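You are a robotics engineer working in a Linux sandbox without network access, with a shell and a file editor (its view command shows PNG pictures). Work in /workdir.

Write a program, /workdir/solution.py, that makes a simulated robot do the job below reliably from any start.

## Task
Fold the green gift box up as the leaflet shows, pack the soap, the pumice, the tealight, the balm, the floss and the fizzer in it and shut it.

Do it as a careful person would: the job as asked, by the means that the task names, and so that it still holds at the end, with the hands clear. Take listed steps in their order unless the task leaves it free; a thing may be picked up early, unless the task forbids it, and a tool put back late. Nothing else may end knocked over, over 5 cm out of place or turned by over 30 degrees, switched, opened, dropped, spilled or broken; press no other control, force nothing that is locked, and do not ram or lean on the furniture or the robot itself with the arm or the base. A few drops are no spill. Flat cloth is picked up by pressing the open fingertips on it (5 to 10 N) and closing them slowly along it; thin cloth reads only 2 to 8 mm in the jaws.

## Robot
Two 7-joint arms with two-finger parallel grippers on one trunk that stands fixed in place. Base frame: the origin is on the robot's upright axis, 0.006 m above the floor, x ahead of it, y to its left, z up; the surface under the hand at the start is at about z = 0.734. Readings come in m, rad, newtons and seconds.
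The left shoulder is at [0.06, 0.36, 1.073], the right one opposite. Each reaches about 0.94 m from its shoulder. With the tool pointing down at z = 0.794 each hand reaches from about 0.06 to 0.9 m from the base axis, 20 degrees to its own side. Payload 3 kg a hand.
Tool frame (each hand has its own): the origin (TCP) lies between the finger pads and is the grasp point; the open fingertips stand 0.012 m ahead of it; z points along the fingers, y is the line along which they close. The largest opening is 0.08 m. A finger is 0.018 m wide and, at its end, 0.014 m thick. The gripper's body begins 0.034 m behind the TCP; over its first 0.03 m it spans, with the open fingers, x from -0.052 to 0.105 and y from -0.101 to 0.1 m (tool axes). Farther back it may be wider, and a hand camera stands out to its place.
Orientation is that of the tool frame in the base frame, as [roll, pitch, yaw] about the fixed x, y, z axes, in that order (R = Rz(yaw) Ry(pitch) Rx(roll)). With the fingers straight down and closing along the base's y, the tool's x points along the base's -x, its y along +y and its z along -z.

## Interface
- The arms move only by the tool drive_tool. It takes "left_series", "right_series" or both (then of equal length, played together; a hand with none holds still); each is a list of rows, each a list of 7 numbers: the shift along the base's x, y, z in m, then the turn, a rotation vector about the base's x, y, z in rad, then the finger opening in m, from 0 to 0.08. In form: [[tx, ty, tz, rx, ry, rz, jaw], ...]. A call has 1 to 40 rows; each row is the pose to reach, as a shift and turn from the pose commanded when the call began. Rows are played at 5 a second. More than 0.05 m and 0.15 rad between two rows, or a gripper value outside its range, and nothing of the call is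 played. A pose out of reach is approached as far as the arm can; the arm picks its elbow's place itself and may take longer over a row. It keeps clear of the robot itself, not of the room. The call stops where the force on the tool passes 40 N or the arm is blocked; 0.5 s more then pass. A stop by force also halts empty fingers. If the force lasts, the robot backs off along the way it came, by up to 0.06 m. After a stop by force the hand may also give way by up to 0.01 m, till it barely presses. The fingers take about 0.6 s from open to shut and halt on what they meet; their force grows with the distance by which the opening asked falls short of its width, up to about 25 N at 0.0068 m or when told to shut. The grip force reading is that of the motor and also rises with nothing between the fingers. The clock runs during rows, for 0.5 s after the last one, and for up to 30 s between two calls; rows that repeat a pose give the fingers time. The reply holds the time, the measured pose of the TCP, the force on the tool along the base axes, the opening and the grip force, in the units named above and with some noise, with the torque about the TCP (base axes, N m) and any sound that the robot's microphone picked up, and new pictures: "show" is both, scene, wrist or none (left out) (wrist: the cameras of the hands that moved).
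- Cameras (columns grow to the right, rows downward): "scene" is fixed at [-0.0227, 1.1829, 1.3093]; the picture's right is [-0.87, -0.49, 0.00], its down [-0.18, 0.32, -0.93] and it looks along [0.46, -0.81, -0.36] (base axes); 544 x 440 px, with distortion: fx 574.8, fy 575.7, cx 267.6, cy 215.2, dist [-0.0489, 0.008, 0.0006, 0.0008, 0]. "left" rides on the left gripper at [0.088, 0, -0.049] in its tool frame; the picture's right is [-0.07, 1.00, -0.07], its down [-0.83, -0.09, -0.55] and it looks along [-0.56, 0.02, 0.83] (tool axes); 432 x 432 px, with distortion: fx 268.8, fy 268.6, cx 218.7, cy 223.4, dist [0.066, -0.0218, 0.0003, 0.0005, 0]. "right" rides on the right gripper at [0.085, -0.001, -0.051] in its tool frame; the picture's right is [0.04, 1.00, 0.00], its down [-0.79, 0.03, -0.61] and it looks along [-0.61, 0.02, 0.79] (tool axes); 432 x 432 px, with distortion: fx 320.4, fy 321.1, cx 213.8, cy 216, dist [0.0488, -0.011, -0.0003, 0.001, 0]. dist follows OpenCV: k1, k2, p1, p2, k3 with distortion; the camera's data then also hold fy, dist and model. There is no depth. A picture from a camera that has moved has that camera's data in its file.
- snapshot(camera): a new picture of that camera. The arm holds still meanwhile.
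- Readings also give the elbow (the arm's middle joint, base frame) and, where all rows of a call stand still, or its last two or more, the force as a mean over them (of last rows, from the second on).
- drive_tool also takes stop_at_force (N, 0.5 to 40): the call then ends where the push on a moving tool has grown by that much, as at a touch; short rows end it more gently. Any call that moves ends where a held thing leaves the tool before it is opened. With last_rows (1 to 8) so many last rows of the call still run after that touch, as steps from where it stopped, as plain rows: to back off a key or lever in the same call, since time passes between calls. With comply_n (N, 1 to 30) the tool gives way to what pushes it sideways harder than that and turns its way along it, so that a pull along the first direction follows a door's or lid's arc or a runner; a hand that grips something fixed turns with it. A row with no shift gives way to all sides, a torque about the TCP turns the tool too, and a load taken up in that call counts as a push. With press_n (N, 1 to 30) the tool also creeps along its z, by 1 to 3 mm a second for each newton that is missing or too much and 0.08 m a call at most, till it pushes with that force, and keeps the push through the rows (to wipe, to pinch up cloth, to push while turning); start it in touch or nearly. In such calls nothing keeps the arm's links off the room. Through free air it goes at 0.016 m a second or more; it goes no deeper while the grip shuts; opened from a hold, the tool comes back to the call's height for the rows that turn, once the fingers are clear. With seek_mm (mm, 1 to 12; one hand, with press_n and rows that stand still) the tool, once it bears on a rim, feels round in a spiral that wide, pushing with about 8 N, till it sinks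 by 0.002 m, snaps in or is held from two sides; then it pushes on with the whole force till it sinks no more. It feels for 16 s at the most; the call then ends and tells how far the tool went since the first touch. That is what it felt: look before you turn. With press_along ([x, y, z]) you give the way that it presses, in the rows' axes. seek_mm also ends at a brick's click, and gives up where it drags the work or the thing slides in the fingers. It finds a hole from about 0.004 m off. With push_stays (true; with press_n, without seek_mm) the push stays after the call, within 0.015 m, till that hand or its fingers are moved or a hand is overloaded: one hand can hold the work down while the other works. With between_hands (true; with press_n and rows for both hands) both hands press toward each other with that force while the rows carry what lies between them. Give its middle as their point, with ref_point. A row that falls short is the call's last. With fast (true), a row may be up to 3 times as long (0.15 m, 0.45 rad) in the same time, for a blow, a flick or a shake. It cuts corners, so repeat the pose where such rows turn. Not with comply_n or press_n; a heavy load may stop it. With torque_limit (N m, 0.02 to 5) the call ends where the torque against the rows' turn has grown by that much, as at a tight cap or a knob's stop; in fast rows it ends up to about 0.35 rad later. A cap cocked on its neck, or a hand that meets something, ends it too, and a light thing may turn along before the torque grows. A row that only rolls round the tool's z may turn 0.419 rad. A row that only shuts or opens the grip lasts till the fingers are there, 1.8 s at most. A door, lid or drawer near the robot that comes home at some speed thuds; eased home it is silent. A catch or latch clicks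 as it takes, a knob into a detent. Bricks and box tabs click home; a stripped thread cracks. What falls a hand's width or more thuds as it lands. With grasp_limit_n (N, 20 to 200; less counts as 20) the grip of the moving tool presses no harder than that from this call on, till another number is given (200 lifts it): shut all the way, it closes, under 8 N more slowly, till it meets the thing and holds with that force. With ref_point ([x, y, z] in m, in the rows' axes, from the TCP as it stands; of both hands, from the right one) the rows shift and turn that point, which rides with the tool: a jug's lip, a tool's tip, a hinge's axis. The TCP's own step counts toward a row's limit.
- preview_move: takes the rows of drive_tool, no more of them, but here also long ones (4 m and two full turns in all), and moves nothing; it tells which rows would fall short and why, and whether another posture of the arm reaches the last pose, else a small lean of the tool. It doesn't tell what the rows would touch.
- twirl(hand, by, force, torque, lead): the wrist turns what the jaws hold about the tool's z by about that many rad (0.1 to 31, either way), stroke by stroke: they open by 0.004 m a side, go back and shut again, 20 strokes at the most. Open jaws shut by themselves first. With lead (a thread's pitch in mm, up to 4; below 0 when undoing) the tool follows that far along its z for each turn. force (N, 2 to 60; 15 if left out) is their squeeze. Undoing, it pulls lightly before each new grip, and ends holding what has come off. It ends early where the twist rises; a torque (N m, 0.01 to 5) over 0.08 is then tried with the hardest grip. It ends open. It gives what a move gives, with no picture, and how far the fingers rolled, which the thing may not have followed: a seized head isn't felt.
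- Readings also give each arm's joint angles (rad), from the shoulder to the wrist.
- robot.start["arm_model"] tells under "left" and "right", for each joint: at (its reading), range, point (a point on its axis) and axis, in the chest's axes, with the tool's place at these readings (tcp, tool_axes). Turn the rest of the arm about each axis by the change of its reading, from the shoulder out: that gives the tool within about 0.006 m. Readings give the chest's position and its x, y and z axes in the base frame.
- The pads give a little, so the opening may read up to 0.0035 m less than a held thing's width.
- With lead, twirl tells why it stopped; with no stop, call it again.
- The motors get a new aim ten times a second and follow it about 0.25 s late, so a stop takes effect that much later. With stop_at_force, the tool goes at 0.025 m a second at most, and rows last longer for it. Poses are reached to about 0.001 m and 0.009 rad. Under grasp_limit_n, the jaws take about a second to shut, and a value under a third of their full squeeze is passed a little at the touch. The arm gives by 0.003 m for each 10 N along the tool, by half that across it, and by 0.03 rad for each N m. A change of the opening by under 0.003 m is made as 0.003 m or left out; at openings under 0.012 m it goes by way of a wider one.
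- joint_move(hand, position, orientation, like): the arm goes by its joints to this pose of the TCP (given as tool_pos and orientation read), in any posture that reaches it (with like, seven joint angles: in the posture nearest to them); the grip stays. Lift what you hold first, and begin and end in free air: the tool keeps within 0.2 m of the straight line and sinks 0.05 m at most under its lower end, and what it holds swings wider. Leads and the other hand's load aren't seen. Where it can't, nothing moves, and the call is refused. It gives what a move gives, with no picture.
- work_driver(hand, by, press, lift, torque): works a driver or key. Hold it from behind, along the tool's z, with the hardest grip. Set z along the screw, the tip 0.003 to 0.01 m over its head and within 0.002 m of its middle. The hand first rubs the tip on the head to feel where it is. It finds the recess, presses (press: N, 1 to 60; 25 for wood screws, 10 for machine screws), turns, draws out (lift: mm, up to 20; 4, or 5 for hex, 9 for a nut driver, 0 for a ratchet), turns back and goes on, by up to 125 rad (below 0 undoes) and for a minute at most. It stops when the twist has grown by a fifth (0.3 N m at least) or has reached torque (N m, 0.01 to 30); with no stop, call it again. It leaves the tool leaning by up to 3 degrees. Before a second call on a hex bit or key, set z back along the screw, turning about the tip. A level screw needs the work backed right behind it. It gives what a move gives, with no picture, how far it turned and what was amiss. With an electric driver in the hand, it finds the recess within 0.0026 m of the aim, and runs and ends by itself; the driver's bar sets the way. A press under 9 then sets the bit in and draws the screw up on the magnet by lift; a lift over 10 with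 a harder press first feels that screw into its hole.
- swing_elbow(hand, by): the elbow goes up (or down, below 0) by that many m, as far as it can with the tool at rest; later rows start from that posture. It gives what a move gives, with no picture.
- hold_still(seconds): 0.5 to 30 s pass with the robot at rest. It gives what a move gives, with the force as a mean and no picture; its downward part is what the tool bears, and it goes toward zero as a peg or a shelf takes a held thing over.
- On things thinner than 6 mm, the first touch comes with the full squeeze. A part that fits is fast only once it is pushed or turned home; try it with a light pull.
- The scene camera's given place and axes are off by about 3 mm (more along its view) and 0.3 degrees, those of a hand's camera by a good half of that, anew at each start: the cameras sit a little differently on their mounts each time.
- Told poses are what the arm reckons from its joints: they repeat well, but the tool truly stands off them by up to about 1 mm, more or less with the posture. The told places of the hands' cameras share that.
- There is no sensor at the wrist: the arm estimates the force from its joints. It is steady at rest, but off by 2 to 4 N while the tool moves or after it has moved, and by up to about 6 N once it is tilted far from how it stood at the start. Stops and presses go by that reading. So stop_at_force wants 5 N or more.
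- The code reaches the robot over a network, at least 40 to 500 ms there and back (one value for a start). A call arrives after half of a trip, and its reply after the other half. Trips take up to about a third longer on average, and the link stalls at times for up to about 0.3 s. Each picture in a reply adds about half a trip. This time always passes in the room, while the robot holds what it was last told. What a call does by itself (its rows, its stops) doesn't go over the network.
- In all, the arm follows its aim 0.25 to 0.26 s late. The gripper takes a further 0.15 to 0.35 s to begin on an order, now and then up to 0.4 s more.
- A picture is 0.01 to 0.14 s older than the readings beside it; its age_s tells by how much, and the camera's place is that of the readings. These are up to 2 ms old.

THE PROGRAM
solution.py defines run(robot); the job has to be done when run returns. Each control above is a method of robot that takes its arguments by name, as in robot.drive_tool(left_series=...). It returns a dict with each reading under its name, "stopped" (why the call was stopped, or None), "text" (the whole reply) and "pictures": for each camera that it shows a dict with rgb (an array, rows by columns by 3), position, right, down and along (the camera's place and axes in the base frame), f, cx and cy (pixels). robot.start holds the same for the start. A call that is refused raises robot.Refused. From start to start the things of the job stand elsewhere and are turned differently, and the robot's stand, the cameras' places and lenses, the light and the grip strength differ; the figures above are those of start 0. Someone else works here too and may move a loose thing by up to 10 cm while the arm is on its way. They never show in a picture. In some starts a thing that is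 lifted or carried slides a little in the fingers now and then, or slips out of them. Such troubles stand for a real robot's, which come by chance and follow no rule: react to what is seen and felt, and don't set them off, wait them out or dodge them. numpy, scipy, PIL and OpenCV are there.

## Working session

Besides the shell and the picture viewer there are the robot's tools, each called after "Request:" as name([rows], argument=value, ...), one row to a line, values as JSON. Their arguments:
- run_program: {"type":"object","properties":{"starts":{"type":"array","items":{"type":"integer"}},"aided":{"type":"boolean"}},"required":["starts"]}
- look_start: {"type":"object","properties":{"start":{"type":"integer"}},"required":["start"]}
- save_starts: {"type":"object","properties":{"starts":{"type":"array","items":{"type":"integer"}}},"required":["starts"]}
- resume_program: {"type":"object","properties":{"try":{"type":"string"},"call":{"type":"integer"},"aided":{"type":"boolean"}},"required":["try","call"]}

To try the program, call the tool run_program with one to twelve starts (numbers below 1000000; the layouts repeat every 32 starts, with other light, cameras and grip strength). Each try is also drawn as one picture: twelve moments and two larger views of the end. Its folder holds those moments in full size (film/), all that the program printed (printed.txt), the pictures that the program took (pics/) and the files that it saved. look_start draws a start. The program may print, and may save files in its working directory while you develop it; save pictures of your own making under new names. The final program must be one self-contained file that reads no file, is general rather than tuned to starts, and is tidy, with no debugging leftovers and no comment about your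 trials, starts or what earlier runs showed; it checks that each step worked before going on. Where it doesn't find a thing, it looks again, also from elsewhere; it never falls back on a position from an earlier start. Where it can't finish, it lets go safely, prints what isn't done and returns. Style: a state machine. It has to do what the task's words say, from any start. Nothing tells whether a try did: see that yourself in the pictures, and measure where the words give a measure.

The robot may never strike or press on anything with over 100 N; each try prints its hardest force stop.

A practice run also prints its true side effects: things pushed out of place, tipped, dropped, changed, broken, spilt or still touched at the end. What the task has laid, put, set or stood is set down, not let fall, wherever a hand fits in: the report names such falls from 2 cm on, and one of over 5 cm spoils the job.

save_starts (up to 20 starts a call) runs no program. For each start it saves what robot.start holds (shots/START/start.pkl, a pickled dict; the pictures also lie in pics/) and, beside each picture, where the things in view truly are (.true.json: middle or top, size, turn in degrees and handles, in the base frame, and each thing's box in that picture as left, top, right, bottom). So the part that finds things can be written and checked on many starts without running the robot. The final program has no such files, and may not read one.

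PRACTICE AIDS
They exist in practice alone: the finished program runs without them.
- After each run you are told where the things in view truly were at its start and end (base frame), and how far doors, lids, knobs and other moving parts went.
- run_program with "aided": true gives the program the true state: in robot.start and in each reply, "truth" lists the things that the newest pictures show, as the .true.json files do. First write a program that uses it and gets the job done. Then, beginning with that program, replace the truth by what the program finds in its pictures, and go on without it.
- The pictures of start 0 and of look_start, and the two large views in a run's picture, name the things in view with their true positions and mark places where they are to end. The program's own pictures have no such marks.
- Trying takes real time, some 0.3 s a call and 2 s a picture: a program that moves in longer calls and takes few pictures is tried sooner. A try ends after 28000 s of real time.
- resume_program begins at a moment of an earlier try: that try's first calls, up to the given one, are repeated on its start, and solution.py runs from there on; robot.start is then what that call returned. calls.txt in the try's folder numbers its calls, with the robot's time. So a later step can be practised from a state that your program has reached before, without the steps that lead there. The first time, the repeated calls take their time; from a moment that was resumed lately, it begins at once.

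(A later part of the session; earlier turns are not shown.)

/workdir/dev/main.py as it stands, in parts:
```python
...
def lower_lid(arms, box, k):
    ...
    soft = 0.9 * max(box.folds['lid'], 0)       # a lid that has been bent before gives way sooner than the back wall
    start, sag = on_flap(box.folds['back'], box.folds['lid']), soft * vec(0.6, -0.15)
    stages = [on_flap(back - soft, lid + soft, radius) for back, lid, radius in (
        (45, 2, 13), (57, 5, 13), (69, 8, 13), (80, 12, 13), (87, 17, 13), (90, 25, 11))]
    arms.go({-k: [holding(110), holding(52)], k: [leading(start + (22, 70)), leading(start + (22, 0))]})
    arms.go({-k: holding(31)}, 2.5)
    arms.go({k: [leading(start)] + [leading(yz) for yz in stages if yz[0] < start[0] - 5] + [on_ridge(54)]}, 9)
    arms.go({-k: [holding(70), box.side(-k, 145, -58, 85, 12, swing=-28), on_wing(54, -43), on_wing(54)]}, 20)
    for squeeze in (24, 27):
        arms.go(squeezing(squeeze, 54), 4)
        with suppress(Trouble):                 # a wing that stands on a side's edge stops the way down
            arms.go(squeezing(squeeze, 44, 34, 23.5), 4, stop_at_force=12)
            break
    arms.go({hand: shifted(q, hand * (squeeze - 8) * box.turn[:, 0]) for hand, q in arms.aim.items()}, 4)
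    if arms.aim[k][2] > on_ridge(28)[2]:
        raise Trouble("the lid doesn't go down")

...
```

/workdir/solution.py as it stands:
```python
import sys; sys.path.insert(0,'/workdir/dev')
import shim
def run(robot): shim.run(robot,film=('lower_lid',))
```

Request:
run_program(starts=[1026,1030,1033,1036,1037,1038,1039,1040,1041,1042], aided=true)

```text
start 1026: the program ran to its end; ended at 885 s after 447 calls; force stops 0; side effects: none; picture: runs/090_start1026/film.png
truly, at the start (base frame, m): green gift box middle [0.565, -0.05, 0.744], turned -91.0 degrees; soap middle [0.594, -0.245, 0.751], turned -68.0 degrees; green gift box inside top [0.567, -0.05, 0.745], turned -91.0 degrees; pumice middle [0.498, -0.224, 0.752], turned -56.0 degrees; tealight middle [0.531, -0.448, 0.751], turned 33.0 degrees; balm middle [0.578, 0.2, 0.752], turned -120.0 degrees; floss middle [0.712, 0.224, 0.751], turned -158.0 degrees; fizzer middle [0.531, 0.302, 0.752], turned -125.0 degrees; green gift box left front ear middle [0.482, 0.062, 0.744], turned to 0.0 degrees (shut 90.0, open 0.0); green gift box left side middle [0.567, 0.061, 0.744], turned to 0.0 degrees (shut 90.0, open 0.0); green gift box left back ear middle [0.649, 0.059, 0.744], turned to 0.0 degrees (shut 90.0, open 0.0); green gift box front wall middle [0.482, -0.049, 0.744], turned to -0.0 degrees (shut 90.0, open 0.0); green gift box wall top middle [0.459, -0.048, 0.744], turned to -0.0 degrees (shut 90.0, open 0.0); green gift box inner wall middle [0.437, -0.048, 0.744], turned to 0.0 degrees (shut 90.0, open 0.0); green gift box left lid wing middle [0.73, 0.048, 0.744], turned to 0.0 degrees (shut 90.0, open 0.0); green gift box back wall middle [0.648, -0.051,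 0.744], turned to -0.0 degrees (shut 90.0, open 0.0)
truly, at the end (base frame, m): green gift box middle [0.509, 0.0, 0.744], turned -92.0 degrees; green gift box inside top [0.51, 0.0, 0.745], turned -92.0 degrees; green gift box left lid wing middle [0.517, 0.087, 0.767], turned to 87.4 degrees (shut 90.0, open 0.0); green gift box right lid wing middle [0.51, -0.088, 0.767], turned to 87.4 degrees (shut 90.0, open 0.0); green gift box left side middle [0.512, 0.091, 0.763], turned to 91.5 degrees (shut 90.0, open 0.0); green gift box right side middle [0.505, -0.091, 0.763], turned to 91.4 degrees (shut 90.0, open 0.0); green gift box lid middle [0.516, 0.0, 0.781], turned to 94.0 degrees (shut 90.0, open 0.0); green gift box back wall middle [0.574, -0.002, 0.763], turned to 86.7 degrees (shut 90.0, open 0.0); green gift box wall top middle [0.448, 0.002, 0.782], turned to 93.8 degrees (shut 90.0, open 0.0); green gift box lid flap middle [0.456, 0.002, 0.765], turned to 84.5 degrees (shut 90.0, open 0.0); green gift box inner wall middle [0.451, 0.002, 0.763], turned to 85.8 degrees (shut 90.0, open 0.0); green gift box front wall middle [0.444, 0.003, 0.763], turned to 89.3 degrees (shut 90.0, open 0.0); leaflet middle [0.973, -0.068, 0.875], turned -93.0 degrees
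truly, parts that move: green gift box left front ear turns from 90 (shut) to 0 (open) degrees: 0 at the start, -64.1 to 163.2 on the way, 89.5 at the end; green gift box left side turns from 90 (shut) to 0 (open) degrees: 0 at the start, 0 to 155.9 on the way, 91.5 at the end; green gift box left back ear turns from 90 (shut) to 0 (open) degrees: 0 at the start, -64 to 154.2 on the way, 89.3 at the end; green gift box front wall turns from 90 (shut) to 0 (open) degrees: -0 at the start, -0.1 to 91.5 on the way, 89.3 at the end; green gift box wall top turns from 90 (shut) to 0 (open) degrees: -0 at the start, -0 to 98.4 on the way, 93.8 at the end; green gift box inner wall turns from 90 (shut) to 0 (open) degrees: 0 at the start, 0 to 109.9 on the way, 85.8 at the end; green gift box left lid wing turns from 90 (shut) to 0 (open) degrees: 0 at the start, -0.4 to 106.5 on the way, 87.4 at the end; green gift box back wall turns from 90 (shut) to 0 (open) degrees: -0 at the start, -0.1 to 90.7 on the way, 86.7 at the end

start 1030: the program ran to its end; ended at 873 s after 427 calls; force stops 0; side effects: none; picture: runs/090_start1030/film.png
truly, at the start (base frame, m): green gift box middle [0.556, -0.05, 0.75], turned 69.0 degrees; soap middle [0.508, 0.332, 0.758], turned 56.0 degrees; green gift box inside top [0.554, -0.05, 0.751], turned 69.0 degrees; pumice middle [0.685, 0.22, 0.759], turned 95.0 degrees; tealight middle [0.501, 0.243, 0.756], turned 118.0 degrees; balm middle [0.604, -0.329, 0.758], turned 93.0 degrees; floss middle [0.742, -0.22, 0.757], turned -47.0 degrees; fizzer middle [0.432, -0.297, 0.758], turned -59.0 degrees; green gift box left front ear middle [0.595, -0.183, 0.75], turned to 0.0 degrees (shut 90.0, open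 0.0); green gift box right side middle [0.595, 0.053, 0.75], turned to 0.0 degrees (shut 90.0, open 0.0); green gift box right back ear middle [0.518, 0.082, 0.75], turned to 0.0 degrees (shut 90.0, open 0.0); green gift box right front ear middle [0.674, 0.023, 0.75], turned to -0.0 degrees (shut 90.0, open 0.0); green gift box left side middle [0.517, -0.154, 0.75], turned to 0.0 degrees (shut 90.0, open 0.0); green gift box right lid wing middle [0.439, 0.102, 0.75], turned to 0.0 degrees (shut 90.0, open 0.0); green gift box left back ear middle [0.44, -0.124, 0.75], turned to 0.0 degrees (shut 90.0, open 0.0); green gift box wall top middle [0.655, -0.088, 0.75], turned to -0.0 degrees (shut 90.0, open 0.0)
truly, at the end (base frame, m): green gift box inside top [0.481, -0.004, 0.751], turned -90.0 degrees; green gift box left lid wing middle [0.485, 0.083, 0.775], turned to 87.5 degrees (shut 90.0, open 0.0); green gift box right lid wing middle [0.484, -0.092, 0.775], turned to 87.5 degrees (shut 90.0, open 0.0); green gift box left side middle [0.48, 0.087, 0.769], turned to 91.4 degrees (shut 90.0, open 0.0); green gift box right side middle [0.479, -0.096, 0.769], turned to 91.3 degrees (shut 90.0, open 0.0); green gift box lid middle [0.487, -0.005, 0.789], turned to 92.7 degrees (shut 90.0, open 0.0); green gift box back wall middle [0.545, -0.005, 0.769], turned to 86.5 degrees (shut 90.0, open 0.0); green gift box wall top middle [0.419, -0.004, 0.788], turned to 92.5 degrees (shut 90.0, open 0.0); green gift box lid flap middle [0.427, -0.004, 0.775], turned to 85.4 degrees (shut 90.0, open 0.0); green gift box inner wall middle [0.422, -0.004, 0.769], turned to 87.3 degrees (shut 90.0, open 0.0); green gift box front wall middle [0.415, -0.004, 0.769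], turned to 89.2 degrees (shut 90.0, open 0.0); leaflet middle [0.938, 0.072, 0.881], turned -70.0 degrees
truly, parts that move: green gift box left front ear turns from 90 (shut) to 0 (open) degrees: 0 at the start, -68.1 to 159.2 on the way, 89.5 at the end; green gift box right side turns from 90 (shut) to 0 (open) degrees: 0 at the start, 0 to 155.2 on the way, 91.3 at the end; green gift box right back ear turns from 90 (shut) to 0 (open) degrees: 0 at the start, -62.1 to 155 on the way, 89.3 at the end; green gift box right front ear turns from 90 (shut) to 0 (open) degrees: -0 at the start, -62.1 to 160.6 on the way, 89.5 at the end; green gift box left side turns from 90 (shut) to 0 (open) degrees: 0 at the start, 0 to 157.1 on the way, 91.4 at the end; green gift box right lid wing turns from 90 (shut) to 0 (open) degrees: 0 at the start, -0.3 to 106.2 on the way, 87.5 at the end; green gift box left back ear turns from 90 (shut) to 0 (open) degrees: 0 at the start, -68.1 to 156.9 on the way, 89.3 at the end; green gift box wall top turns from 90 (shut) to 0 (open) degrees: -0 at the start, -0 to 98.5 on the way, 92.5 at the end

start 1033: the program ran to its end; ended at 914 s after 420 calls; force stops 0; side effects: none; picture: runs/090_start1033/film.png
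truly, at the start (base frame, m): green gift box middle [0.47, 0.117, 0.742], turned -108.0 degrees; soap middle [0.462, -0.1, 0.749], turned 174.0 degrees; green gift box inside top [0.471, 0.117, 0.743], turned -108.0 degrees; pumice middle [0.601, -0.198, 0.749], turned 30.0 degrees; tealight middle [0.518, 0.338, 0.748], turned 2.0 degrees; balm middle [0.369, 0.404, 0.749], turned 98.0 degrees; floss middle [0.595, 0.321, 0.748], turned 88.0 degrees; fizzer middle [0.614, -0.107, 0.75], turned -132.0 degrees; green gift box left front ear middle [0.424, 0.248, 0.742], turned to 0.0 degrees (shut 90.0, open 0.0); green gift box right lid wing middle [0.595, -0.029, 0.742], turned to 0.0 degrees (shut 90.0, open 0.0); green gift box left side middle [0.504, 0.223, 0.742], turned to 0.0 degrees (shut 90.0, open 0.0); green gift box right back ear middle [0.514, -0.013, 0.742], turned to 0.0 degrees (shut 90.0, open 0.0); green gift box wall top middle [0.369, 0.15, 0.742], turned to -0.0 degrees (shut 90.0, open 0.0); green gift box front wall middle [0.39, 0.143, 0.742], turned to -0.0 degrees (shut 90.0, open 0.0); green gift box inner wall middle [0.348, 0.156, 0.742], turned to -0.0 degrees (shut 90.0, open 0.0); green gift box lid flap middle [0.693, 0.045, 0.742], turned to 0.0 degrees (shut 90.0, open 0.0)
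truly, at the end (base frame, m): green gift box middle [0.442, 0.013, 0.742], turned -88.0 degrees; green gift box inside top [0.443, 0.013, 0.743], turned -88.0 degrees; green gift box left lid wing middle [0.444, 0.101, 0.766], turned to 87.3 degrees (shut 90.0, open 0.0); green gift box right lid wing middle [0.449, -0.074, 0.766], turned to 87.4 degrees (shut 90.0, open 0.0); green gift box right back ear middle [0.504, -0.054, 0.76], turned to 89.3 degrees (shut 90.0, open 0.0); green gift box left side middle [0.439, 0.105, 0.761], turned to 90.8 degrees (shut 90.0, open 0.0); green gift box right side middle [0.444, -0.078, 0.761], turned to 91.1 degrees (shut 90.0, open 0.0); green gift box lid middle [0.449, 0.014, 0.78], turned to 93.2 degrees (shut 90.0, open 0.0); green gift box back wall middle [0.507, 0.015, 0.761], turned to 86.6 degrees (shut 90.0, open 0.0); green gift box wall top middle [0.38, 0.012, 0.78], turned to 91.6 degrees (shut 90.0, open 0.0); green gift box lid flap middle [0.389, 0.012, 0.765], turned to 85.4 degrees (shut 90.0, open 0.0); green gift box inner wall middle [0.384, 0.012, 0.761], turned to 87.9 degrees (shut 90.0, open 0.0); green gift box front wall middle [0.377, 0.012, 0.761], turned to 89.2 degrees (shut 90.0, open 0.0); leaflet middle [0.901, 0.145, 0.873], turned -80.0 degrees
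truly, parts that move: green gift box left front ear turns from 90 (shut) to 0 (open) degrees: 0 at the start, -63.1 to 158.6 on the way, 89.5 at the end; green gift box right lid wing turns from 90 (shut) to 0 (open) degrees: 0 at the start, -0.8 to 103.7 on the way, 87.4 at the end; green gift box left side turns from 90 (shut) to 0 (open) degrees: 0 at the start, 0 to 155.5 on the way, 90.8 at the end; green gift box right back ear turns from 90 (shut) to 0 (open) degrees: 0 at the start, -67.3 to 155.3 on the way, 89.3 at the end; green gift box wall top turns from 90 (shut) to 0 (open) degrees: -0 at the start, -0 to 98 on the way, 91.6 at the end; green gift box front wall turns from 90 (shut) to 0 (open) degrees: -0 at the start, -0.2 to 91.6 on the way, 89.2 at the end; green gift box inner wall turns from 90 (shut) to 0 (open) degrees: -0 at the start, -0 to 108.7 on the way, 87.9 at the end; green gift box lid flap turns from 90 (shut) to 0 (open) degrees: 0 at the start, -7.4 to 108.1 on the way, 85.4 at the end

start 1036: the program ran to its end; ended at 888 s after 431 calls; force stops 0; side effects: none; picture: runs/090_start1036/film.png
truly, at the start (base frame, m): green gift box middle [0.564, 0.056, 0.732], turned -104.0 degrees; soap middle [0.499, 0.283, 0.74], turned 65.0 degrees; green gift box inside top [0.566, 0.055, 0.734], turned -104.0 degrees; pumice middle [0.52, -0.213, 0.74], turned -32.0 degrees; tealight middle [0.475, -0.163, 0.739], turned -155.0 degrees; balm middle [0.394, -0.063, 0.739], turned 64.0 degrees; floss middle [0.607, 0.25, 0.739], turned -40.0 degrees; fizzer middle [0.529, 0.406, 0.74], turned 105.0 degrees; green gift box left front ear middle [0.509, 0.183, 0.732], turned to 0.0 degrees (shut 90.0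, open 0.0); green gift box left side middle [0.591, 0.163, 0.732], turned to 0.0 degrees (shut 90.0, open 0.0); green gift box right front ear middle [0.456, -0.031, 0.732], turned to 0.0 degrees (shut 90.0, open 0.0); green gift box right side middle [0.537, -0.052, 0.732], turned to 0.0 degrees (shut 90.0, open 0.0); green gift box inner wall middle [0.44, 0.087, 0.732], turned to 0.0 degrees (shut 90.0, open 0.0); green gift box wall top middle [0.462, 0.081, 0.732], turned to -0.0 degrees (shut 90.0, open 0.0); green gift box front wall middle [0.483, 0.076, 0.732], turned to -0.0 degrees (shut 90.0, open 0.0); green gift box right back ear middle [0.618, -0.071, 0.732], turned to 0.0 degrees (shut 90.0, open 0.0)
truly, at the end (base frame, m): green gift box middle [0.458, 0.019, 0.732], turned -83.0 degrees; green gift box inside top [0.46, 0.019, 0.734], turned -83.0 degrees; green gift box left lid wing middle [0.453, 0.106, 0.756], turned to 87.6 degrees (shut 90.0, open 0.0); green gift box right lid wing middle [0.473, -0.068, 0.756], turned to 87.5 degrees (shut 90.0, open 0.0); green gift box left side middle [0.448, 0.109, 0.751], turned to 91.7 degrees (shut 90.0, open 0.0); green gift box right side middle [0.469, -0.072, 0.751], turned to 91.5 degrees (shut 90.0, open 0.0); green gift box lid middle [0.465, 0.02, 0.77], turned to 93.2 degrees (shut 90.0, open 0.0); green gift box back wall middle [0.523, 0.026, 0.751], turned to 86.6 degrees (shut 90.0, open 0.0); green gift box wall top middle [0.398, 0.012, 0.77], turned to 91.5 degrees (shut 90.0, open 0.0); green gift box lid flap middle [0.406, 0.013, 0.756], turned to 85.7 degrees (shut 90.0, open 0.0); green gift box inner wall middle [0.401, 0.012, 0.751], turned to 87.6 degrees (shut 90.0,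 open 0.0); green gift box front wall middle [0.394, 0.011, 0.751], turned to 89.2 degrees (shut 90.0, open 0.0)
truly, parts that move: green gift box left front ear turns from 90 (shut) to 0 (open) degrees: 0 at the start, -62.5 to 160.9 on the way, 89.5 at the end; green gift box left side turns from 90 (shut) to 0 (open) degrees: 0 at the start, -0.1 to 155.4 on the way, 91.7 at the end; green gift box right front ear turns from 90 (shut) to 0 (open) degrees: 0 at the start, -61.3 to 162.1 on the way, 89.5 at the end; green gift box right side turns from 90 (shut) to 0 (open) degrees: 0 at the start, 0 to 155 on the way, 91.5 at the end; green gift box inner wall turns from 90 (shut) to 0 (open) degrees: 0 at the start, 0 to 109.7 on the way, 87.6 at the end; green gift box wall top turns from 90 (shut) to 0 (open) degrees: -0 at the start, -0 to 98.6 on the way, 91.5 at the end; green gift box front wall turns from 90 (shut) to 0 (open) degrees: -0 at the start, -0.1 to 91.6 on the way, 89.2 at the end; green gift box right back ear turns from 90 (shut) to 0 (open) degrees: 0 at the start, -61.2 to 160 on the way, 89.3 at the end

start 1037: the program ran to its end; ended at 854 s after 394 calls; force stops 0; side effects: none; picture: runs/090_start1037/film.png
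truly, at the start (base frame, m): green gift box middle [0.533, -0.126, 0.747], turned -80.0 degrees; soap middle [0.725, -0.306, 0.755], turned -114.0 degrees; green gift box inside top [0.534, -0.126, 0.748], turned -80.0 degrees; pumice middle [0.543, -0.299, 0.754], turned 10.0 degrees; tealight middle [0.62, 0.235, 0.753], turned 91.0 degrees; balm middle [0.585, 0.107, 0.755], turned -56.0 degrees; floss middle [0.64, -0.297, 0.754], turned -60.0 degrees; fizzer middle [0.437, 0.213, 0.755], turned 12.0 degrees; green gift box right front ear middle [0.468, -0.249, 0.747], turned to 0.0 degrees (shut 90.0, open 0.0); green gift box right side middle [0.551, -0.236, 0.747], turned to 0.0 degrees (shut 90.0, open 0.0); green gift box right back ear middle [0.632, -0.221, 0.747], turned to 0.0 degrees (shut 90.0, open 0.0); green gift box front wall middle [0.451, -0.14, 0.747], turned to -0.0 degrees (shut 90.0, open 0.0); green gift box wall top middle [0.428, -0.144, 0.747], turned to -0.0 degrees (shut 90.0, open 0.0); green gift box inner wall middle [0.407, -0.148, 0.747], turned to -0.0 degrees (shut 90.0, open 0.0); green gift box back wall middle [0.615, -0.113, 0.747], turned to -0.0 degrees (shut 90.0, open 0.0); green gift box right lid wing middle [0.711, -0.199, 0.747], turned to 0.0 degrees (shut 90.0, open 0.0)
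truly, at the end (base frame, m): green gift box inside top [0.494, 0.008, 0.748], turned -89.0 degrees; green gift box left lid wing middle [0.496, 0.095, 0.772], turned to 87.3 degrees (shut 90.0, open 0.0); green gift box right lid wing middle [0.497, -0.08, 0.772], turned to 87.3 degrees (shut 90.0, open 0.0); green gift box left side middle [0.491, 0.099, 0.766], turned to 90.6 degrees (shut 90.0, open 0.0); green gift box right side middle [0.493, -0.084, 0.766], turned to 90.6 degrees (shut 90.0, open 0.0); green gift box lid middle [0.499, 0.008, 0.786], turned to 92.4 degrees (shut 90.0, open 0.0); green gift box back wall middle [0.557, 0.008, 0.766], turned to 86.5 degrees (shut 90.0, open 0.0); green gift box wall top middle [0.431, 0.007, 0.785], turned to 92.1 degrees (shut 90.0, open 0.0); green gift box lid flap middle [0.439, 0.007, 0.772], turned to 86.4 degrees (shut 90.0, open 0.0); green gift box inner wall middle [0.435, 0.007, 0.766], turned to 86.9 degrees (shut 90.0, open 0.0); green gift box front wall middle [0.428, 0.007, 0.766], turned to 89.2 degrees (shut 90.0, open 0.0); leaflet middle [0.933, -0.1, 0.878], turned -81.0 degrees
truly, parts that move: green gift box right front ear turns from 90 (shut) to 0 (open) degrees: 0 at the start, -65.2 to 159.3 on the way, 89.5 at the end; green gift box right side turns from 90 (shut) to 0 (open) degrees: 0 at the start, 0 to 156.2 on the way, 90.6 at the end; green gift box right back ear turns from 90 (shut) to 0 (open) degrees: 0 at the start, -65.2 to 154 on the way, 89.3 at the end; green gift box front wall turns from 90 (shut) to 0 (open) degrees: -0 at the start, -0 to 91.5 on the way, 89.2 at the end; green gift box wall top turns from 90 (shut) to 0 (open) degrees: -0 at the start, -0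 to 98.3 on the way, 92.1 at the end; green gift box inner wall turns from 90 (shut) to 0 (open) degrees: -0 at the start, -0 to 109.5 on the way, 86.9 at the end; green gift box back wall turns from 90 (shut) to 0 (open) degrees: -0 at the start, -0.1 to 90.7 on the way, 86.5 at the end; green gift box right lid wing turns from 90 (shut) to 0 (open) degrees: 0 at the start, -0.3 to 103.5 on the way, 87.3 at the end

start 1038: the program ran to its end; ended at 860 s after 431 calls; force stops 0; side effects: none; picture: runs/090_start1038/film.png
truly, at the start (base frame, m): green gift box middle [0.658, 0.029, 0.742], turned 91.0 degrees; soap middle [0.807, -0.185, 0.75], turned -36.0 degrees; green gift box inside top [0.656, 0.029, 0.744], turned 91.0 degrees; pumice middle [0.647, 0.225, 0.75], turned -170.0 degrees; tealight middle [0.692, -0.32, 0.749], turned 51.0 degrees; balm middle [0.566, 0.241, 0.75], turned 11.0 degrees; floss middle [0.776, 0.305, 0.749], turned 130.0 degrees; fizzer middle [0.673, -0.193, 0.75], turned -7.0 degrees; green gift box right back ear middle [0.574, 0.138, 0.742], turned to 0.0 degrees (shut 90.0, open 0.0); green gift box right lid wing middle [0.493, 0.127, 0.742], turned to 0.0 degrees (shut 90.0, open 0.0); green gift box right side middle [0.656, 0.139, 0.742], turned to -0.0 degrees (shut 90.0, open 0.0); green gift box right front ear middle [0.74, 0.14, 0.742], turned to 0.0 degrees (shut 90.0, open 0.0); green gift box back wall middle [0.574, 0.027, 0.742], turned to -0.0 degrees (shut 90.0, open 0.0); green gift box lid middle [0.496, 0.027, 0.742], turned to -0.0 degrees (shut 90.0, open 0.0); green gift box lid flap middle [0.423, 0.026, 0.742], turned to -0.0 degrees (shut 90.0, open 0.0)
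truly, at the end (base frame, m): green gift box middle [0.605, 0.002, 0.742], turned -88.0 degrees; green gift box inside top [0.607, 0.002, 0.744], turned -88.0 degrees; green gift box right lid wing middle [0.612, -0.086, 0.767], turned to 87.3 degrees (shut 90.0, open 0.0); green gift box left lid wing middle [0.607, 0.09, 0.767], turned to 87.3 degrees (shut 90.0, open 0.0); green gift box right side middle [0.608, -0.089, 0.762], turned to 90.8 degrees (shut 90.0, open 0.0); green gift box left side middle [0.603, 0.093, 0.762], turned to 90.6 degrees (shut 90.0, open 0.0); green gift box lid middle [0.612, 0.002, 0.781], turned to 92.6 degrees (shut 90.0, open 0.0); green gift box back wall middle [0.67, 0.004, 0.762], turned to 86.5 degrees (shut 90.0, open 0.0); green gift box wall top middle [0.544, 0.0, 0.78], turned to 93.2 degrees (shut 90.0, open 0.0); green gift box lid flap middle [0.552, 0.0, 0.767], turned to 86.3 degrees (shut 90.0, open 0.0); green gift box inner wall middle [0.548, 0.0, 0.761], turned to 85.8 degrees (shut 90.0, open 0.0); green gift box front wall middle [0.541, 0.0, 0.762], turned to 89.2 degrees (shut 90.0, open 0.0); leaflet middle [1.036, -0.07, 0.874], turned -98.0 degrees
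truly, parts that move: green gift box right back ear turns from 90 (shut) to 0 (open) degrees: 0 at the start, -59.3 to 152.7 on the way, 89.3 at the end; green gift box right lid wing turns from 90 (shut) to 0 (open) degrees: 0 at the start, -0.1 to 106.6 on the way, 87.3 at the end; green gift box right side turns from 90 (shut) to 0 (open) degrees: -0 at the start, -0 to 154.4 on the way, 90.8 at the end; green gift box right front ear turns from 90 (shut) to 0 (open) degrees: 0 at the start, -59.4 to 161.9 on the way, 89.5 at the end; green gift box back wall turns from 90 (shut) to 0 (open) degrees: -0 at the start, -0.1 to 90.7 on the way, 86.5 at the end; green gift box lid turns from 90 (shut) to 0 (open) degrees: -0 at the start, -0.4 to 92.6 on the way, 92.6 at the end; green gift box lid flap turns from 90 (shut) to 0 (open) degrees: -0 at the start, -9.4 to 107 on the way, 86.3 at the end; green gift box left front ear turns from 90 (shut) to 0 (open) degrees: 0 at the start, -63.4 to 161.3 on the way, 89.5 at the end

start 1039: the program ran to its end; ended at 930 s after 407 calls; force stops 0; side effects: none; picture: runs/090_start1039/film.png
truly, at the start (base frame, m): green gift box middle [0.484, -0.066, 0.735], turned -77.0 degrees; soap middle [0.469, -0.408, 0.743], turned -76.0 degrees; green gift box inside top [0.486, -0.066, 0.737], turned -77.0 degrees; pumice middle [0.609, 0.369, 0.743], turned -143.0 degrees; tealight middle [0.402, 0.122, 0.741], turned -146.0 degrees; balm middle [0.445, 0.201, 0.742], turned -64.0 degrees; floss middle [0.54, -0.289, 0.743], turned 108.0 degrees; fizzer middle [0.587, 0.159, 0.743], turned 88.0 degrees; green gift box right side middle [0.51, -0.174, 0.735], turned to 0.0 degrees (shut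 90.0, open 0.0); green gift box right back ear middle [0.59, -0.154, 0.735], turned to 0.0 degrees (shut 90.0, open 0.0); green gift box left lid wing middle [0.62, 0.07, 0.735], turned to 0.0 degrees (shut 90.0, open 0.0); green gift box right front ear middle [0.428, -0.193, 0.735], turned to 0.0 degrees (shut 90.0, open 0.0); green gift box left back ear middle [0.539, 0.06, 0.735], turned to 0.0 degrees (shut 90.0, open 0.0); green gift box back wall middle [0.565, -0.047, 0.735], turned to -0.0 degrees (shut 90.0, open 0.0); green gift box front wall middle [0.403, -0.085, 0.735], turned to -0.0 degrees (shut 90.0, open 0.0); green gift box wall top middle [0.381, -0.091, 0.735], turned to -0.0 degrees (shut 90.0, open 0.0)
truly, at the end (base frame, m): green gift box middle [0.462, -0.034, 0.735], turned -92.0 degrees; green gift box inside top [0.463, -0.034, 0.737], turned -92.0 degrees; green gift box right lid wing middle [0.463, -0.122, 0.761], turned to 87.5 degrees (shut 90.0, open 0.0); green gift box left lid wing middle [0.469, 0.054, 0.761], turned to 87.3 degrees (shut 90.0, open 0.0); green gift box right side middle [0.458, -0.125, 0.754], turned to 91.2 degrees (shut 90.0, open 0.0); green gift box left side middle [0.465, 0.057, 0.754], turned to 90.8 degrees (shut 90.0, open 0.0); green gift box lid middle [0.469, -0.034, 0.774], turned to 92.4 degrees (shut 90.0, open 0.0); green gift box back wall middle [0.527, -0.036, 0.754], turned to 86.5 degrees (shut 90.0, open 0.0); green gift box wall top middle [0.401, -0.032, 0.773], turned to 91.1 degrees (shut 90.0, open 0.0); green gift box lid flap middle [0.409, -0.032, 0.761], turned to 86.5 degrees (shut 90.0, open 0.0); green gift box inner wall middle [0.404, -0.032, 0.754], turned to 87.9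 degrees (shut 90.0, open 0.0); green gift box front wall middle [0.397, -0.031, 0.754], turned to 89.2 degrees (shut 90.0, open 0.0)
truly, parts that move: green gift box right side turns from 90 (shut) to 0 (open) degrees: 0 at the start, 0 to 155.5 on the way, 91.2 at the end; green gift box right back ear turns from 90 (shut) to 0 (open) degrees: 0 at the start, -63 to 156.4 on the way, 89.3 at the end; green gift box left lid wing turns from 90 (shut) to 0 (open) degrees: 0 at the start, -0.1 to 102 on the way, 87.3 at the end; green gift box right front ear turns from 90 (shut) to 0 (open) degrees: 0 at the start, -63 to 164.9 on the way, 89.5 at the end; green gift box left back ear turns from 90 (shut) to 0 (open) degrees: 0 at the start, -69.9 to 152.5 on the way, 89.1 at the end; green gift box back wall turns from 90 (shut) to 0 (open) degrees: -0 at the start, -0.1 to 90.7 on the way, 86.5 at the end; green gift box front wall turns from 90 (shut) to 0 (open) degrees: -0 at the start, -0.1 to 91.6 on the way, 89.2 at the end; green gift box wall top turns from 90 (shut) to 0 (open) degrees: -0 at the start, -0 to 98.2 on the way, 91.1 at the end

start 1040: the program ran to its end; ended at 835 s after 410 calls; force stops 0; side effects: none; picture: runs/090_start1040/film.png
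truly, at the start (base frame, m): green gift box middle [0.604, -0.101, 0.733], turned -95.0 degrees; soap middle [0.529, 0.118, 0.741], turned -40.0 degrees; green gift box inside top [0.606, -0.101, 0.735], turned -95.0 degrees; pumice middle [0.63, 0.13, 0.741], turned 143.0 degrees; tealight middle [0.516, 0.259, 0.739], turned -149.0 degrees; balm middle [0.512, -0.301, 0.741], turned 144.0 degrees; floss middle [0.535, -0.394, 0.74], turned -70.0 degrees; fizzer middle [0.713, -0.391, 0.741], turned -1.0 degrees; green gift box right side middle [0.594, -0.211, 0.733], turned to 0.0 degrees (shut 90.0, open 0.0); green gift box right back ear middle [0.676, -0.218, 0.733], turned to 0.0 degrees (shut 90.0, open 0.0); green gift box right front ear middle [0.51, -0.203, 0.733], turned to 0.0 degrees (shut 90.0, open 0.0); green gift box right lid wing middle [0.758, -0.216, 0.733], turned to 0.0 degrees (shut 90.0, open 0.0); green gift box left side middle [0.615, 0.009, 0.733], turned to 0.0 degrees (shut 90.0, open 0.0); green gift box left back ear middle [0.697, 0.001, 0.733], turned to 0.0 degrees (shut 90.0, open 0.0); green gift box left front ear middle [0.531, 0.017, 0.733], turned to 0.0 degrees (shut 90.0, open 0.0); green gift box back wall middle [0.687, -0.108, 0.733], turned to -0.0 degrees (shut 90.0, open 0.0)
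truly, at the end (base frame, m): green gift box middle [0.548, 0.006, 0.733], turned -88.0 degrees; green gift box inside top [0.549, 0.006, 0.735], turned -88.0 degrees; green gift box left lid wing middle [0.549, 0.094, 0.757], turned to 87.4 degrees (shut 90.0, open 0.0); green gift box right lid wing middle [0.556, -0.082, 0.757], turned to 87.5 degrees (shut 90.0, open 0.0); green gift box left side middle [0.544, 0.097, 0.752], turned to 91.3 degrees (shut 90.0, open 0.0); green gift box right side middle [0.551, -0.085, 0.752], turned to 91.6 degrees (shut 90.0, open 0.0); green gift box lid middle [0.555, 0.006, 0.771], turned to 93.7 degrees (shut 90.0, open 0.0); green gift box back wall middle [0.613, 0.008, 0.752], turned to 86.6 degrees (shut 90.0, open 0.0); green gift box wall top middle [0.487, 0.004, 0.771], turned to 93.6 degrees (shut 90.0, open 0.0); green gift box lid flap middle [0.495, 0.004, 0.756], turned to 83.7 degrees (shut 90.0, open 0.0); green gift box inner wall middle [0.49, 0.004, 0.752], turned to 87.0 degrees (shut 90.0, open 0.0); green gift box front wall middle [0.483, 0.004, 0.752], turned to 89.3 degrees (shut 90.0, open 0.0)
truly, parts that move: green gift box right side turns from 90 (shut) to 0 (open) degrees: 0 at the start, 0 to 156.2 on the way, 91.6 at the end; green gift box right back ear turns from 90 (shut) to 0 (open) degrees: 0 at the start, -65.1 to 159.7 on the way, 89.3 at the end; green gift box right front ear turns from 90 (shut) to 0 (open) degrees: 0 at the start, -65.1 to 161.9 on the way, 89.5 at the end; green gift box right lid wing turns from 90 (shut) to 0 (open) degrees: 0 at the start, -0.2 to 106.4 on the way, 87.5 at the end; green gift box left side turns from 90 (shut) to 0 (open) degrees: 0 at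 the start, 0 to 154.6 on the way, 91.3 at the end; green gift box left back ear turns from 90 (shut) to 0 (open) degrees: 0 at the start, -60.1 to 153.1 on the way, 89.3 at the end; green gift box left front ear turns from 90 (shut) to 0 (open) degrees: 0 at the start, -60.1 to 163.1 on the way, 89.5 at the end; green gift box back wall turns from 90 (shut) to 0 (open) degrees: -0 at the start, -0.1 to 90.7 on the way, 86.6 at the end

start 1041: the program ran to its end; ended at 832 s after 398 calls; force stops 0; side effects: none; picture: runs/090_start1041/film.png
truly, at the start (base frame, m): green gift box middle [0.568, -0.122, 0.749], turned -115.0 degrees; soap middle [0.525, 0.188, 0.757], turned -48.0 degrees; green gift box inside top [0.57, -0.123, 0.75], turned -115.0 degrees; pumice middle [0.657, 0.094, 0.757], turned 162.0 degrees; tealight middle [0.518, -0.451, 0.755], turned -109.0 degrees; balm middle [0.643, -0.445, 0.756], turned -27.0 degrees; floss middle [0.766, 0.098, 0.757], turned 136.0 degrees; fizzer middle [0.533, -0.382, 0.758], turned -7.0 degrees; green gift box right back ear middle [0.597, -0.257, 0.749], turned to 0.0 degrees (shut 90.0, open 0.0); green gift box right lid wing middle [0.674, -0.282, 0.749], turned to 0.0 degrees (shut 90.0, open 0.0); green gift box right side middle [0.522, -0.222, 0.749], turned to 0.0 degrees (shut 90.0, open 0.0); green gift box right front ear middle [0.446, -0.186, 0.749], turned to -0.0 degrees (shut 90.0, open 0.0); green gift box back wall middle [0.644, -0.157, 0.749], turned to -0.0 degrees (shut 90.0, open 0.0); green gift box lid middle [0.715, -0.19, 0.749], turned to -0.0 degrees (shut 90.0, open 0.0); green gift box lid flap middle [0.781, -0.221, 0.749], turned to 0.0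 degrees (shut 90.0, open 0.0); green gift box front wall middle [0.493, -0.087, 0.749], turned to -0.0 degrees (shut 90.0, open 0.0)
truly, at the end (base frame, m): green gift box middle [0.567, 0.0, 0.749], turned -93.0 degrees; green gift box inside top [0.569, 0.0, 0.75], turned -93.0 degrees; green gift box left lid wing middle [0.577, 0.087, 0.774], turned to 87.3 degrees (shut 90.0, open 0.0); green gift box right lid wing middle [0.567, -0.088, 0.774], turned to 87.3 degrees (shut 90.0, open 0.0); green gift box left side middle [0.572, 0.091, 0.768], turned to 90.5 degrees (shut 90.0, open 0.0); green gift box right side middle [0.562, -0.091, 0.768], turned to 90.6 degrees (shut 90.0, open 0.0); green gift box lid middle [0.575, 0.0, 0.788], turned to 92.4 degrees (shut 90.0, open 0.0); green gift box back wall middle [0.633, -0.004, 0.768], turned to 86.5 degrees (shut 90.0, open 0.0); green gift box wall top middle [0.506, 0.003, 0.787], turned to 87.1 degrees (shut 90.0, open 0.0); green gift box lid flap middle [0.515, 0.003, 0.775], turned to 86.5 degrees (shut 90.0, open 0.0); green gift box inner wall middle [0.51, 0.003, 0.769], turned to 91.8 degrees (shut 90.0, open 0.0); green gift box front wall middle [0.503, 0.004, 0.768], turned to 89.2 degrees (shut 90.0, open 0.0)
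truly, parts that move: green gift box right back ear turns from 90 (shut) to 0 (open) degrees: 0 at the start, -57.7 to 155.5 on the way, 89.3 at the end; green gift box right lid wing turns from 90 (shut) to 0 (open) degrees: 0 at the start, 0 to 103.5 on the way, 87.3 at the end; green gift box right side turns from 90 (shut) to 0 (open) degrees: 0 at the start, 0 to 153.9 on the way, 90.6 at the end; green gift box right front ear turns from 90 (shut) to 0 (open) degrees: -0 at the start, -57.8 to 159.5 on the way, 89.5 at the end; green gift box back wall turns from 90 (shut) to 0 (open) degrees: -0 at the start, -0.1 to 90.7 on the way, 86.5 at the end; green gift box lid turns from 90 (shut) to 0 (open) degrees: -0 at the start, -0.5 to 92.4 on the way, 92.4 at the end; green gift box lid flap turns from 90 (shut) to 0 (open) degrees: 0 at the start, -12 to 104.9 on the way, 86.5 at the end; green gift box front wall turns from 90 (shut) to 0 (open) degrees: -0 at the start, -0.1 to 91.3 on the way, 89.2 at the end

start 1042: the program ran to its end; ended at 838 s after 382 calls; force stops 0; side effects: none; picture: runs/090_start1042/film.png
truly, at the start (base frame, m): green gift box middle [0.494, 0.023, 0.732], turned -120.0 degrees; soap middle [0.722, -0.252, 0.74], turned 49.0 degrees; green gift box inside top [0.496, 0.022, 0.733], turned -120.0 degrees; pumice middle [0.559, -0.266, 0.74], turned -149.0 degrees; tealight middle [0.726, 0.241, 0.738], turned 28.0 degrees; balm middle [0.44, -0.244, 0.739], turned -57.0 degrees; floss middle [0.564, 0.166, 0.739], turned -88.0 degrees; fizzer middle [0.505, 0.252, 0.739], turned -119.0 degrees; green gift box left side middle [0.549, 0.119, 0.732], turned to 0.0 degrees (shut 90.0, open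 0.0); green gift box left front ear middle [0.475, 0.16, 0.732], turned to 0.0 degrees (shut 90.0, open 0.0); green gift box left back ear middle [0.62, 0.078, 0.732], turned to 0.0 degrees (shut 90.0, open 0.0); green gift box right lid wing middle [0.587, -0.146, 0.732], turned to 0.0 degrees (shut 90.0, open 0.0); green gift box right back ear middle [0.512, -0.114, 0.732], turned to 0.0 degrees (shut 90.0, open 0.0); green gift box left lid wing middle [0.687, 0.03, 0.732], turned to 0.0 degrees (shut 90.0, open 0.0); green gift box right side middle [0.44, -0.073, 0.732], turned to 0.0 degrees (shut 90.0, open 0.0); green gift box front wall middle [0.422, 0.064, 0.732], turned to -0.0 degrees (shut 90.0, open 0.0)
truly, at the end (base frame, m): green gift box middle [0.484, -0.013, 0.732], turned -91.0 degrees; green gift box inside top [0.486, -0.013, 0.733], turned -91.0 degrees; green gift box right lid wing middle [0.487, -0.101, 0.756], turned to 87.5 degrees (shut 90.0, open 0.0); green gift box left lid wing middle [0.49, 0.075, 0.756], turned to 87.3 degrees (shut 90.0, open 0.0); green gift box right side middle [0.483, -0.104, 0.751], turned to 91.6 degrees (shut 90.0, open 0.0); green gift box left side middle [0.486, 0.078, 0.751], turned to 91.0 degrees (shut 90.0, open 0.0); green gift box lid middle [0.491, -0.013, 0.77], turned to 93.8 degrees (shut 90.0, open 0.0); green gift box back wall middle [0.549, -0.014, 0.751], turned to 86.6 degrees (shut 90.0, open 0.0); green gift box wall top middle [0.423, -0.012, 0.77], turned to 94.9 degrees (shut 90.0, open 0.0); green gift box lid flap middle [0.431, -0.012, 0.754], turned to 85.1 degrees (shut 90.0, open 0.0); green gift box inner wall middle [0.427, -0.012, 0.751], turned to 84.3 degrees (shut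 90.0, open 0.0); green gift box front wall middle [0.42, -0.012, 0.751], turned to 89.3 degrees (shut 90.0, open 0.0); leaflet middle [0.944, 0.008, 0.863], turned -72.0 degrees
truly, parts that move: green gift box left side turns from 90 (shut) to 0 (open) degrees: 0 at the start, 0 to 157.2 on the way, 91 at the end; green gift box left front ear turns from 90 (shut) to 0 (open) degrees: 0 at the start, -68.5 to 160.7 on the way, 89.5 at the end; green gift box left back ear turns from 90 (shut) to 0 (open) degrees: 0 at the start, -68.5 to 153 on the way, 89.2 at the end; green gift box right lid wing turns from 90 (shut) to 0 (open) degrees: 0 at the start, -0.2 to 110.9 on the way, 87.5 at the end; green gift box right back ear turns from 90 (shut) to 0 (open) degrees: 0 at the start, -62.9 to 155.8 on the way, 89.3 at the end; green gift box left lid wing turns from 90 (shut) to 0 (open) degrees: 0 at the start, 0 to 102.6 on the way, 87.3 at the end; green gift box right side turns from 90 (shut) to 0 (open) degrees: 0 at the start, 0 to 155.5 on the way, 91.6 at the end; green gift box front wall turns from 90 (shut) to 0 (open) degrees: -0 at the start, -0 to 91.6 on the way, 89.3 at the end
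```

```bash
cd /workdir; python3 - <<'E'
import glob,re
for f in sorted(glob.glob('runs/090_*/detail.txt')):
    L=[l for l in open(f) if ' lower_lid ' in l][4:]
    print(f[14:18],*[' '.join(re.findall(r'F\[[^]]*\]',l)).replace('  ',' ')+' '+' '.join(sorted(re.findall(r'\b(?:lw|rw|li)\d+',l))) for l in L],sep=' | ')
E
grep -h "^[a-z_]*: \|^Stopped" runs/090_*/log.txt | cut -c1-140 | sort | uniq -c
```

```text
1026 | F[0 7 2] F[ 1 -8 1] li42 lw98 rw95 | F[1 4 1] F[ 1 -6 2] li66 lw106 rw94 | F[ 0 -2 0] F[2 0 2] li66 lw89 rw89
1030 | F[ 2 10 -1] F[ -1 -10  4] li40 lw95 rw99 | F[0 2 2] F[ 1 -4 3] li66 lw93 rw106 | F[2 1 1] F[ 0 -1 0] li66 lw89 rw89
1033 | F[-2 11 1] F[ 3 -8 2] li39 lw98 rw95 | F[-2 8 -1] F[ 2 -5 0] li65 lw106 rw94 | F[-2 2 -2] F[0 1 1] li65 lw88 rw89
1036 | F[-1 7 1] F[ 0 -9 0] li37 lw109 rw94 | F[1 6 1] F[ 1 -3 2] li67 lw113 rw94 | F[1 0 1] F[ 0 -1 1] li65 lw89 rw89
1037 | F[-1 11 2] F[ 2 -10 -1] li39 lw100 rw95 | F[0 5 2] F[ 0 -5 1] li66 lw111 rw94 | F[1 0 0] F[2 1 0] li65 lw88 rw88
1038 | F[1 8 0] F[-1 -6 2] li41 lw95 rw98 | F[0 3 2] F[-1 -4 0] li66 lw94 rw107 | F[ 1 -4 1] F[ 0 0 -1] li66 lw88 rw88
1039 | F[1 6 0] F[-1 -8 1] li41 lw94 rw107 | F[1 4 3] F[ 0 -4 2] li66 lw93 rw110 | F[ 0 -1 2] F[ 0 0 -1] li66 lw88 rw88
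1040 | F[-1 6 2] F[ 3 -5 4] li40 lw95 rw102 | F[0 3 0] F[ 3 -3 4] li66 lw93 rw106 | F[-1 -2 -1] F[2 3 3] li66 lw89 rw90
1041 | F[0 8 2] F[ 1 -10 -2] li38 lw101 rw95 | F[1 3 0] F[ 1 -4 -1] li66 lw109 rw92 | F[ 0 0 -2] F[0 0 0] li65 lw88 rw88
1042 | F[ 1 10 0] F[-3 -8 2] li41 lw95 rw110 | F[1 3 1] F[-2 -4 0] li66 lw92 rw111 | F[-1 -1 0] F[-1 -1 0] li65 lw88 rw89
      1 pack: stopped in row 16 (right hand): the held thing left the tool; the commanded pose is now the measured one
      1 pack: the floss is no longer under the hand
      1 pack: the soap is no longer under the hand
      1 pack: the soap is not in the grip as it should be
      1 raise_sides: stopped in row 3 (right hand): the held thing left the tool; the commanded pose is now the measured one
      1 raise_sides: the fizzer is no longer under the hand
      1 raise_sides: the soap is no longer under the hand
```

```bash
cd /workdir; grep "> shut_lid" runs/090_start1026/log.txt; cat > dev/exp4.py <<'E'
import inspect,main
def weaken(*series):
    src=inspect.getsource(main.lower_lid); assert 'in (24, 27)' in src
    main.SERIES=list(series); exec(src.replace('in (24, 27)','in (SERIES.pop(0) if SERIES else (24, 27))'),main.__dict__)
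E
N=$(grep -o "> shut_lid [0-9]*" runs/090_start1026/log.txt | head -1 | awk '{print $3}'); dev/use "film=('lower_lid','tuck_flap'),resume=('090_start1026',$N)"; sed -i "s/^import shim/import shim,exp4; exp4.weaken((19,24))/" solution.py; cat solution.py
```

```text
> shut_lid 423 t827  lower_lid -1 F 8 30 
import sys; sys.path.insert(0,'/workdir/dev')
import shim,exp4; exp4.weaken((19,24))
def run(robot): shim.run(robot,film=('lower_lid','tuck_flap'),resume=('090_start1026',423))
```

Request:
resume_program(try="090_start1026", call=423, aided=true)

```text
start 1026: the program ran to its end; ended at 1033 s after 95 calls; force stops 0; side effects: none; picture: runs/091_start1026/film.png
truly, at the start (base frame, m): green gift box middle [0.565, -0.05, 0.744], turned -91.0 degrees; soap middle [0.594, -0.245, 0.751], turned -68.0 degrees; green gift box inside top [0.567, -0.05, 0.745], turned -91.0 degrees; pumice middle [0.498, -0.224, 0.752], turned -56.0 degrees; tealight middle [0.531, -0.448, 0.751], turned 33.0 degrees; balm middle [0.578, 0.2, 0.752], turned -120.0 degrees; floss middle [0.712, 0.224, 0.751], turned -158.0 degrees; fizzer middle [0.531, 0.302, 0.752], turned -125.0 degrees; green gift box left front ear middle [0.482, 0.062, 0.744], turned to 0.0 degrees (shut 90.0, open 0.0); green gift box left side middle [0.567, 0.061, 0.744], turned to 0.0 degrees (shut 90.0, open 0.0); green gift box left back ear middle [0.649, 0.059, 0.744], turned to 0.0 degrees (shut 90.0, open 0.0); green gift box front wall middle [0.482, -0.049, 0.744], turned to -0.0 degrees (shut 90.0, open 0.0); green gift box wall top middle [0.459, -0.048, 0.744], turned to -0.0 degrees (shut 90.0, open 0.0); green gift box inner wall middle [0.437, -0.048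, 0.744], turned to 0.0 degrees (shut 90.0, open 0.0); green gift box left lid wing middle [0.73, 0.048, 0.744], turned to 0.0 degrees (shut 90.0, open 0.0); green gift box back wall middle [0.648, -0.051, 0.744], turned to -0.0 degrees (shut 90.0, open 0.0)
truly, at the end (base frame, m): green gift box middle [0.466, -0.032, 0.744], turned -82.0 degrees; green gift box inside top [0.467, -0.032, 0.745], turned -82.0 degrees; green gift box right lid wing middle [0.482, -0.119, 0.769], turned to 87.4 degrees (shut 90.0, open 0.0); green gift box left back ear middle [0.516, 0.045, 0.762], turned to 89.3 degrees (shut 90.0, open 0.0); green gift box right side middle [0.478, -0.123, 0.763], turned to 91.2 degrees (shut 90.0, open 0.0); green gift box left lid wing middle [0.458, 0.055, 0.769], turned to 87.3 degrees (shut 90.0, open 0.0); green gift box lid middle [0.473, -0.031, 0.783], turned to 92.5 degrees (shut 90.0, open 0.0); green gift box left side middle [0.453, 0.058, 0.763], turned to 90.6 degrees (shut 90.0, open 0.0); green gift box back wall middle [0.53, -0.023, 0.763], turned to 86.5 degrees (shut 90.0, open 0.0); green gift box lid flap middle [0.4, -0.042, 0.785], turned to -6.0 degrees (shut 90.0, open 0.0); green gift box wall top middle [0.405, -0.041, 0.782], turned to 93.1 degrees (shut 90.0, open 0.0); green gift box inner wall middle [0.409, -0.04, 0.763], turned to 85.8 degrees (shut 90.0, open 0.0); green gift box front wall middle [0.402, -0.041, 0.763], turned to 89.2 degrees (shut 90.0, open 0.0)
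truly, parts that move: green gift box left front ear turns from 90 (shut) to 0 (open) degrees: 0 at the start, -64.1 to 163.2 on the way, 89.5 at the end; green gift box left side turns from 90 (shut) to 0 (open) degrees: 0 at the start, 0 to 155.9 on the way, 90.6 at the end; green gift box left back ear turns from 90 (shut) to 0 (open) degrees: 0 at the start, -64 to 154.2 on the way, 89.3 at the end; green gift box front wall turns from 90 (shut) to 0 (open) degrees: -0 at the start, -0.1 to 91.5 on the way, 89.2 at the end; green gift box wall top turns from 90 (shut) to 0 (open) degrees: -0 at the start, -0 to 98.4 on the way, 93.1 at the end; green gift box inner wall turns from 90 (shut) to 0 (open) degrees: 0 at the start, 0 to 109.9 on the way, 85.8 at the end; green gift box left lid wing turns from 90 (shut) to 0 (open) degrees: 0 at the start, -0.4 to 106.4 on the way, 87.3 at the end; green gift box back wall turns from 90 (shut) to 0 (open) degrees: -0 at the start, -0.1 to 89 on the way, 86.5 at the end
```

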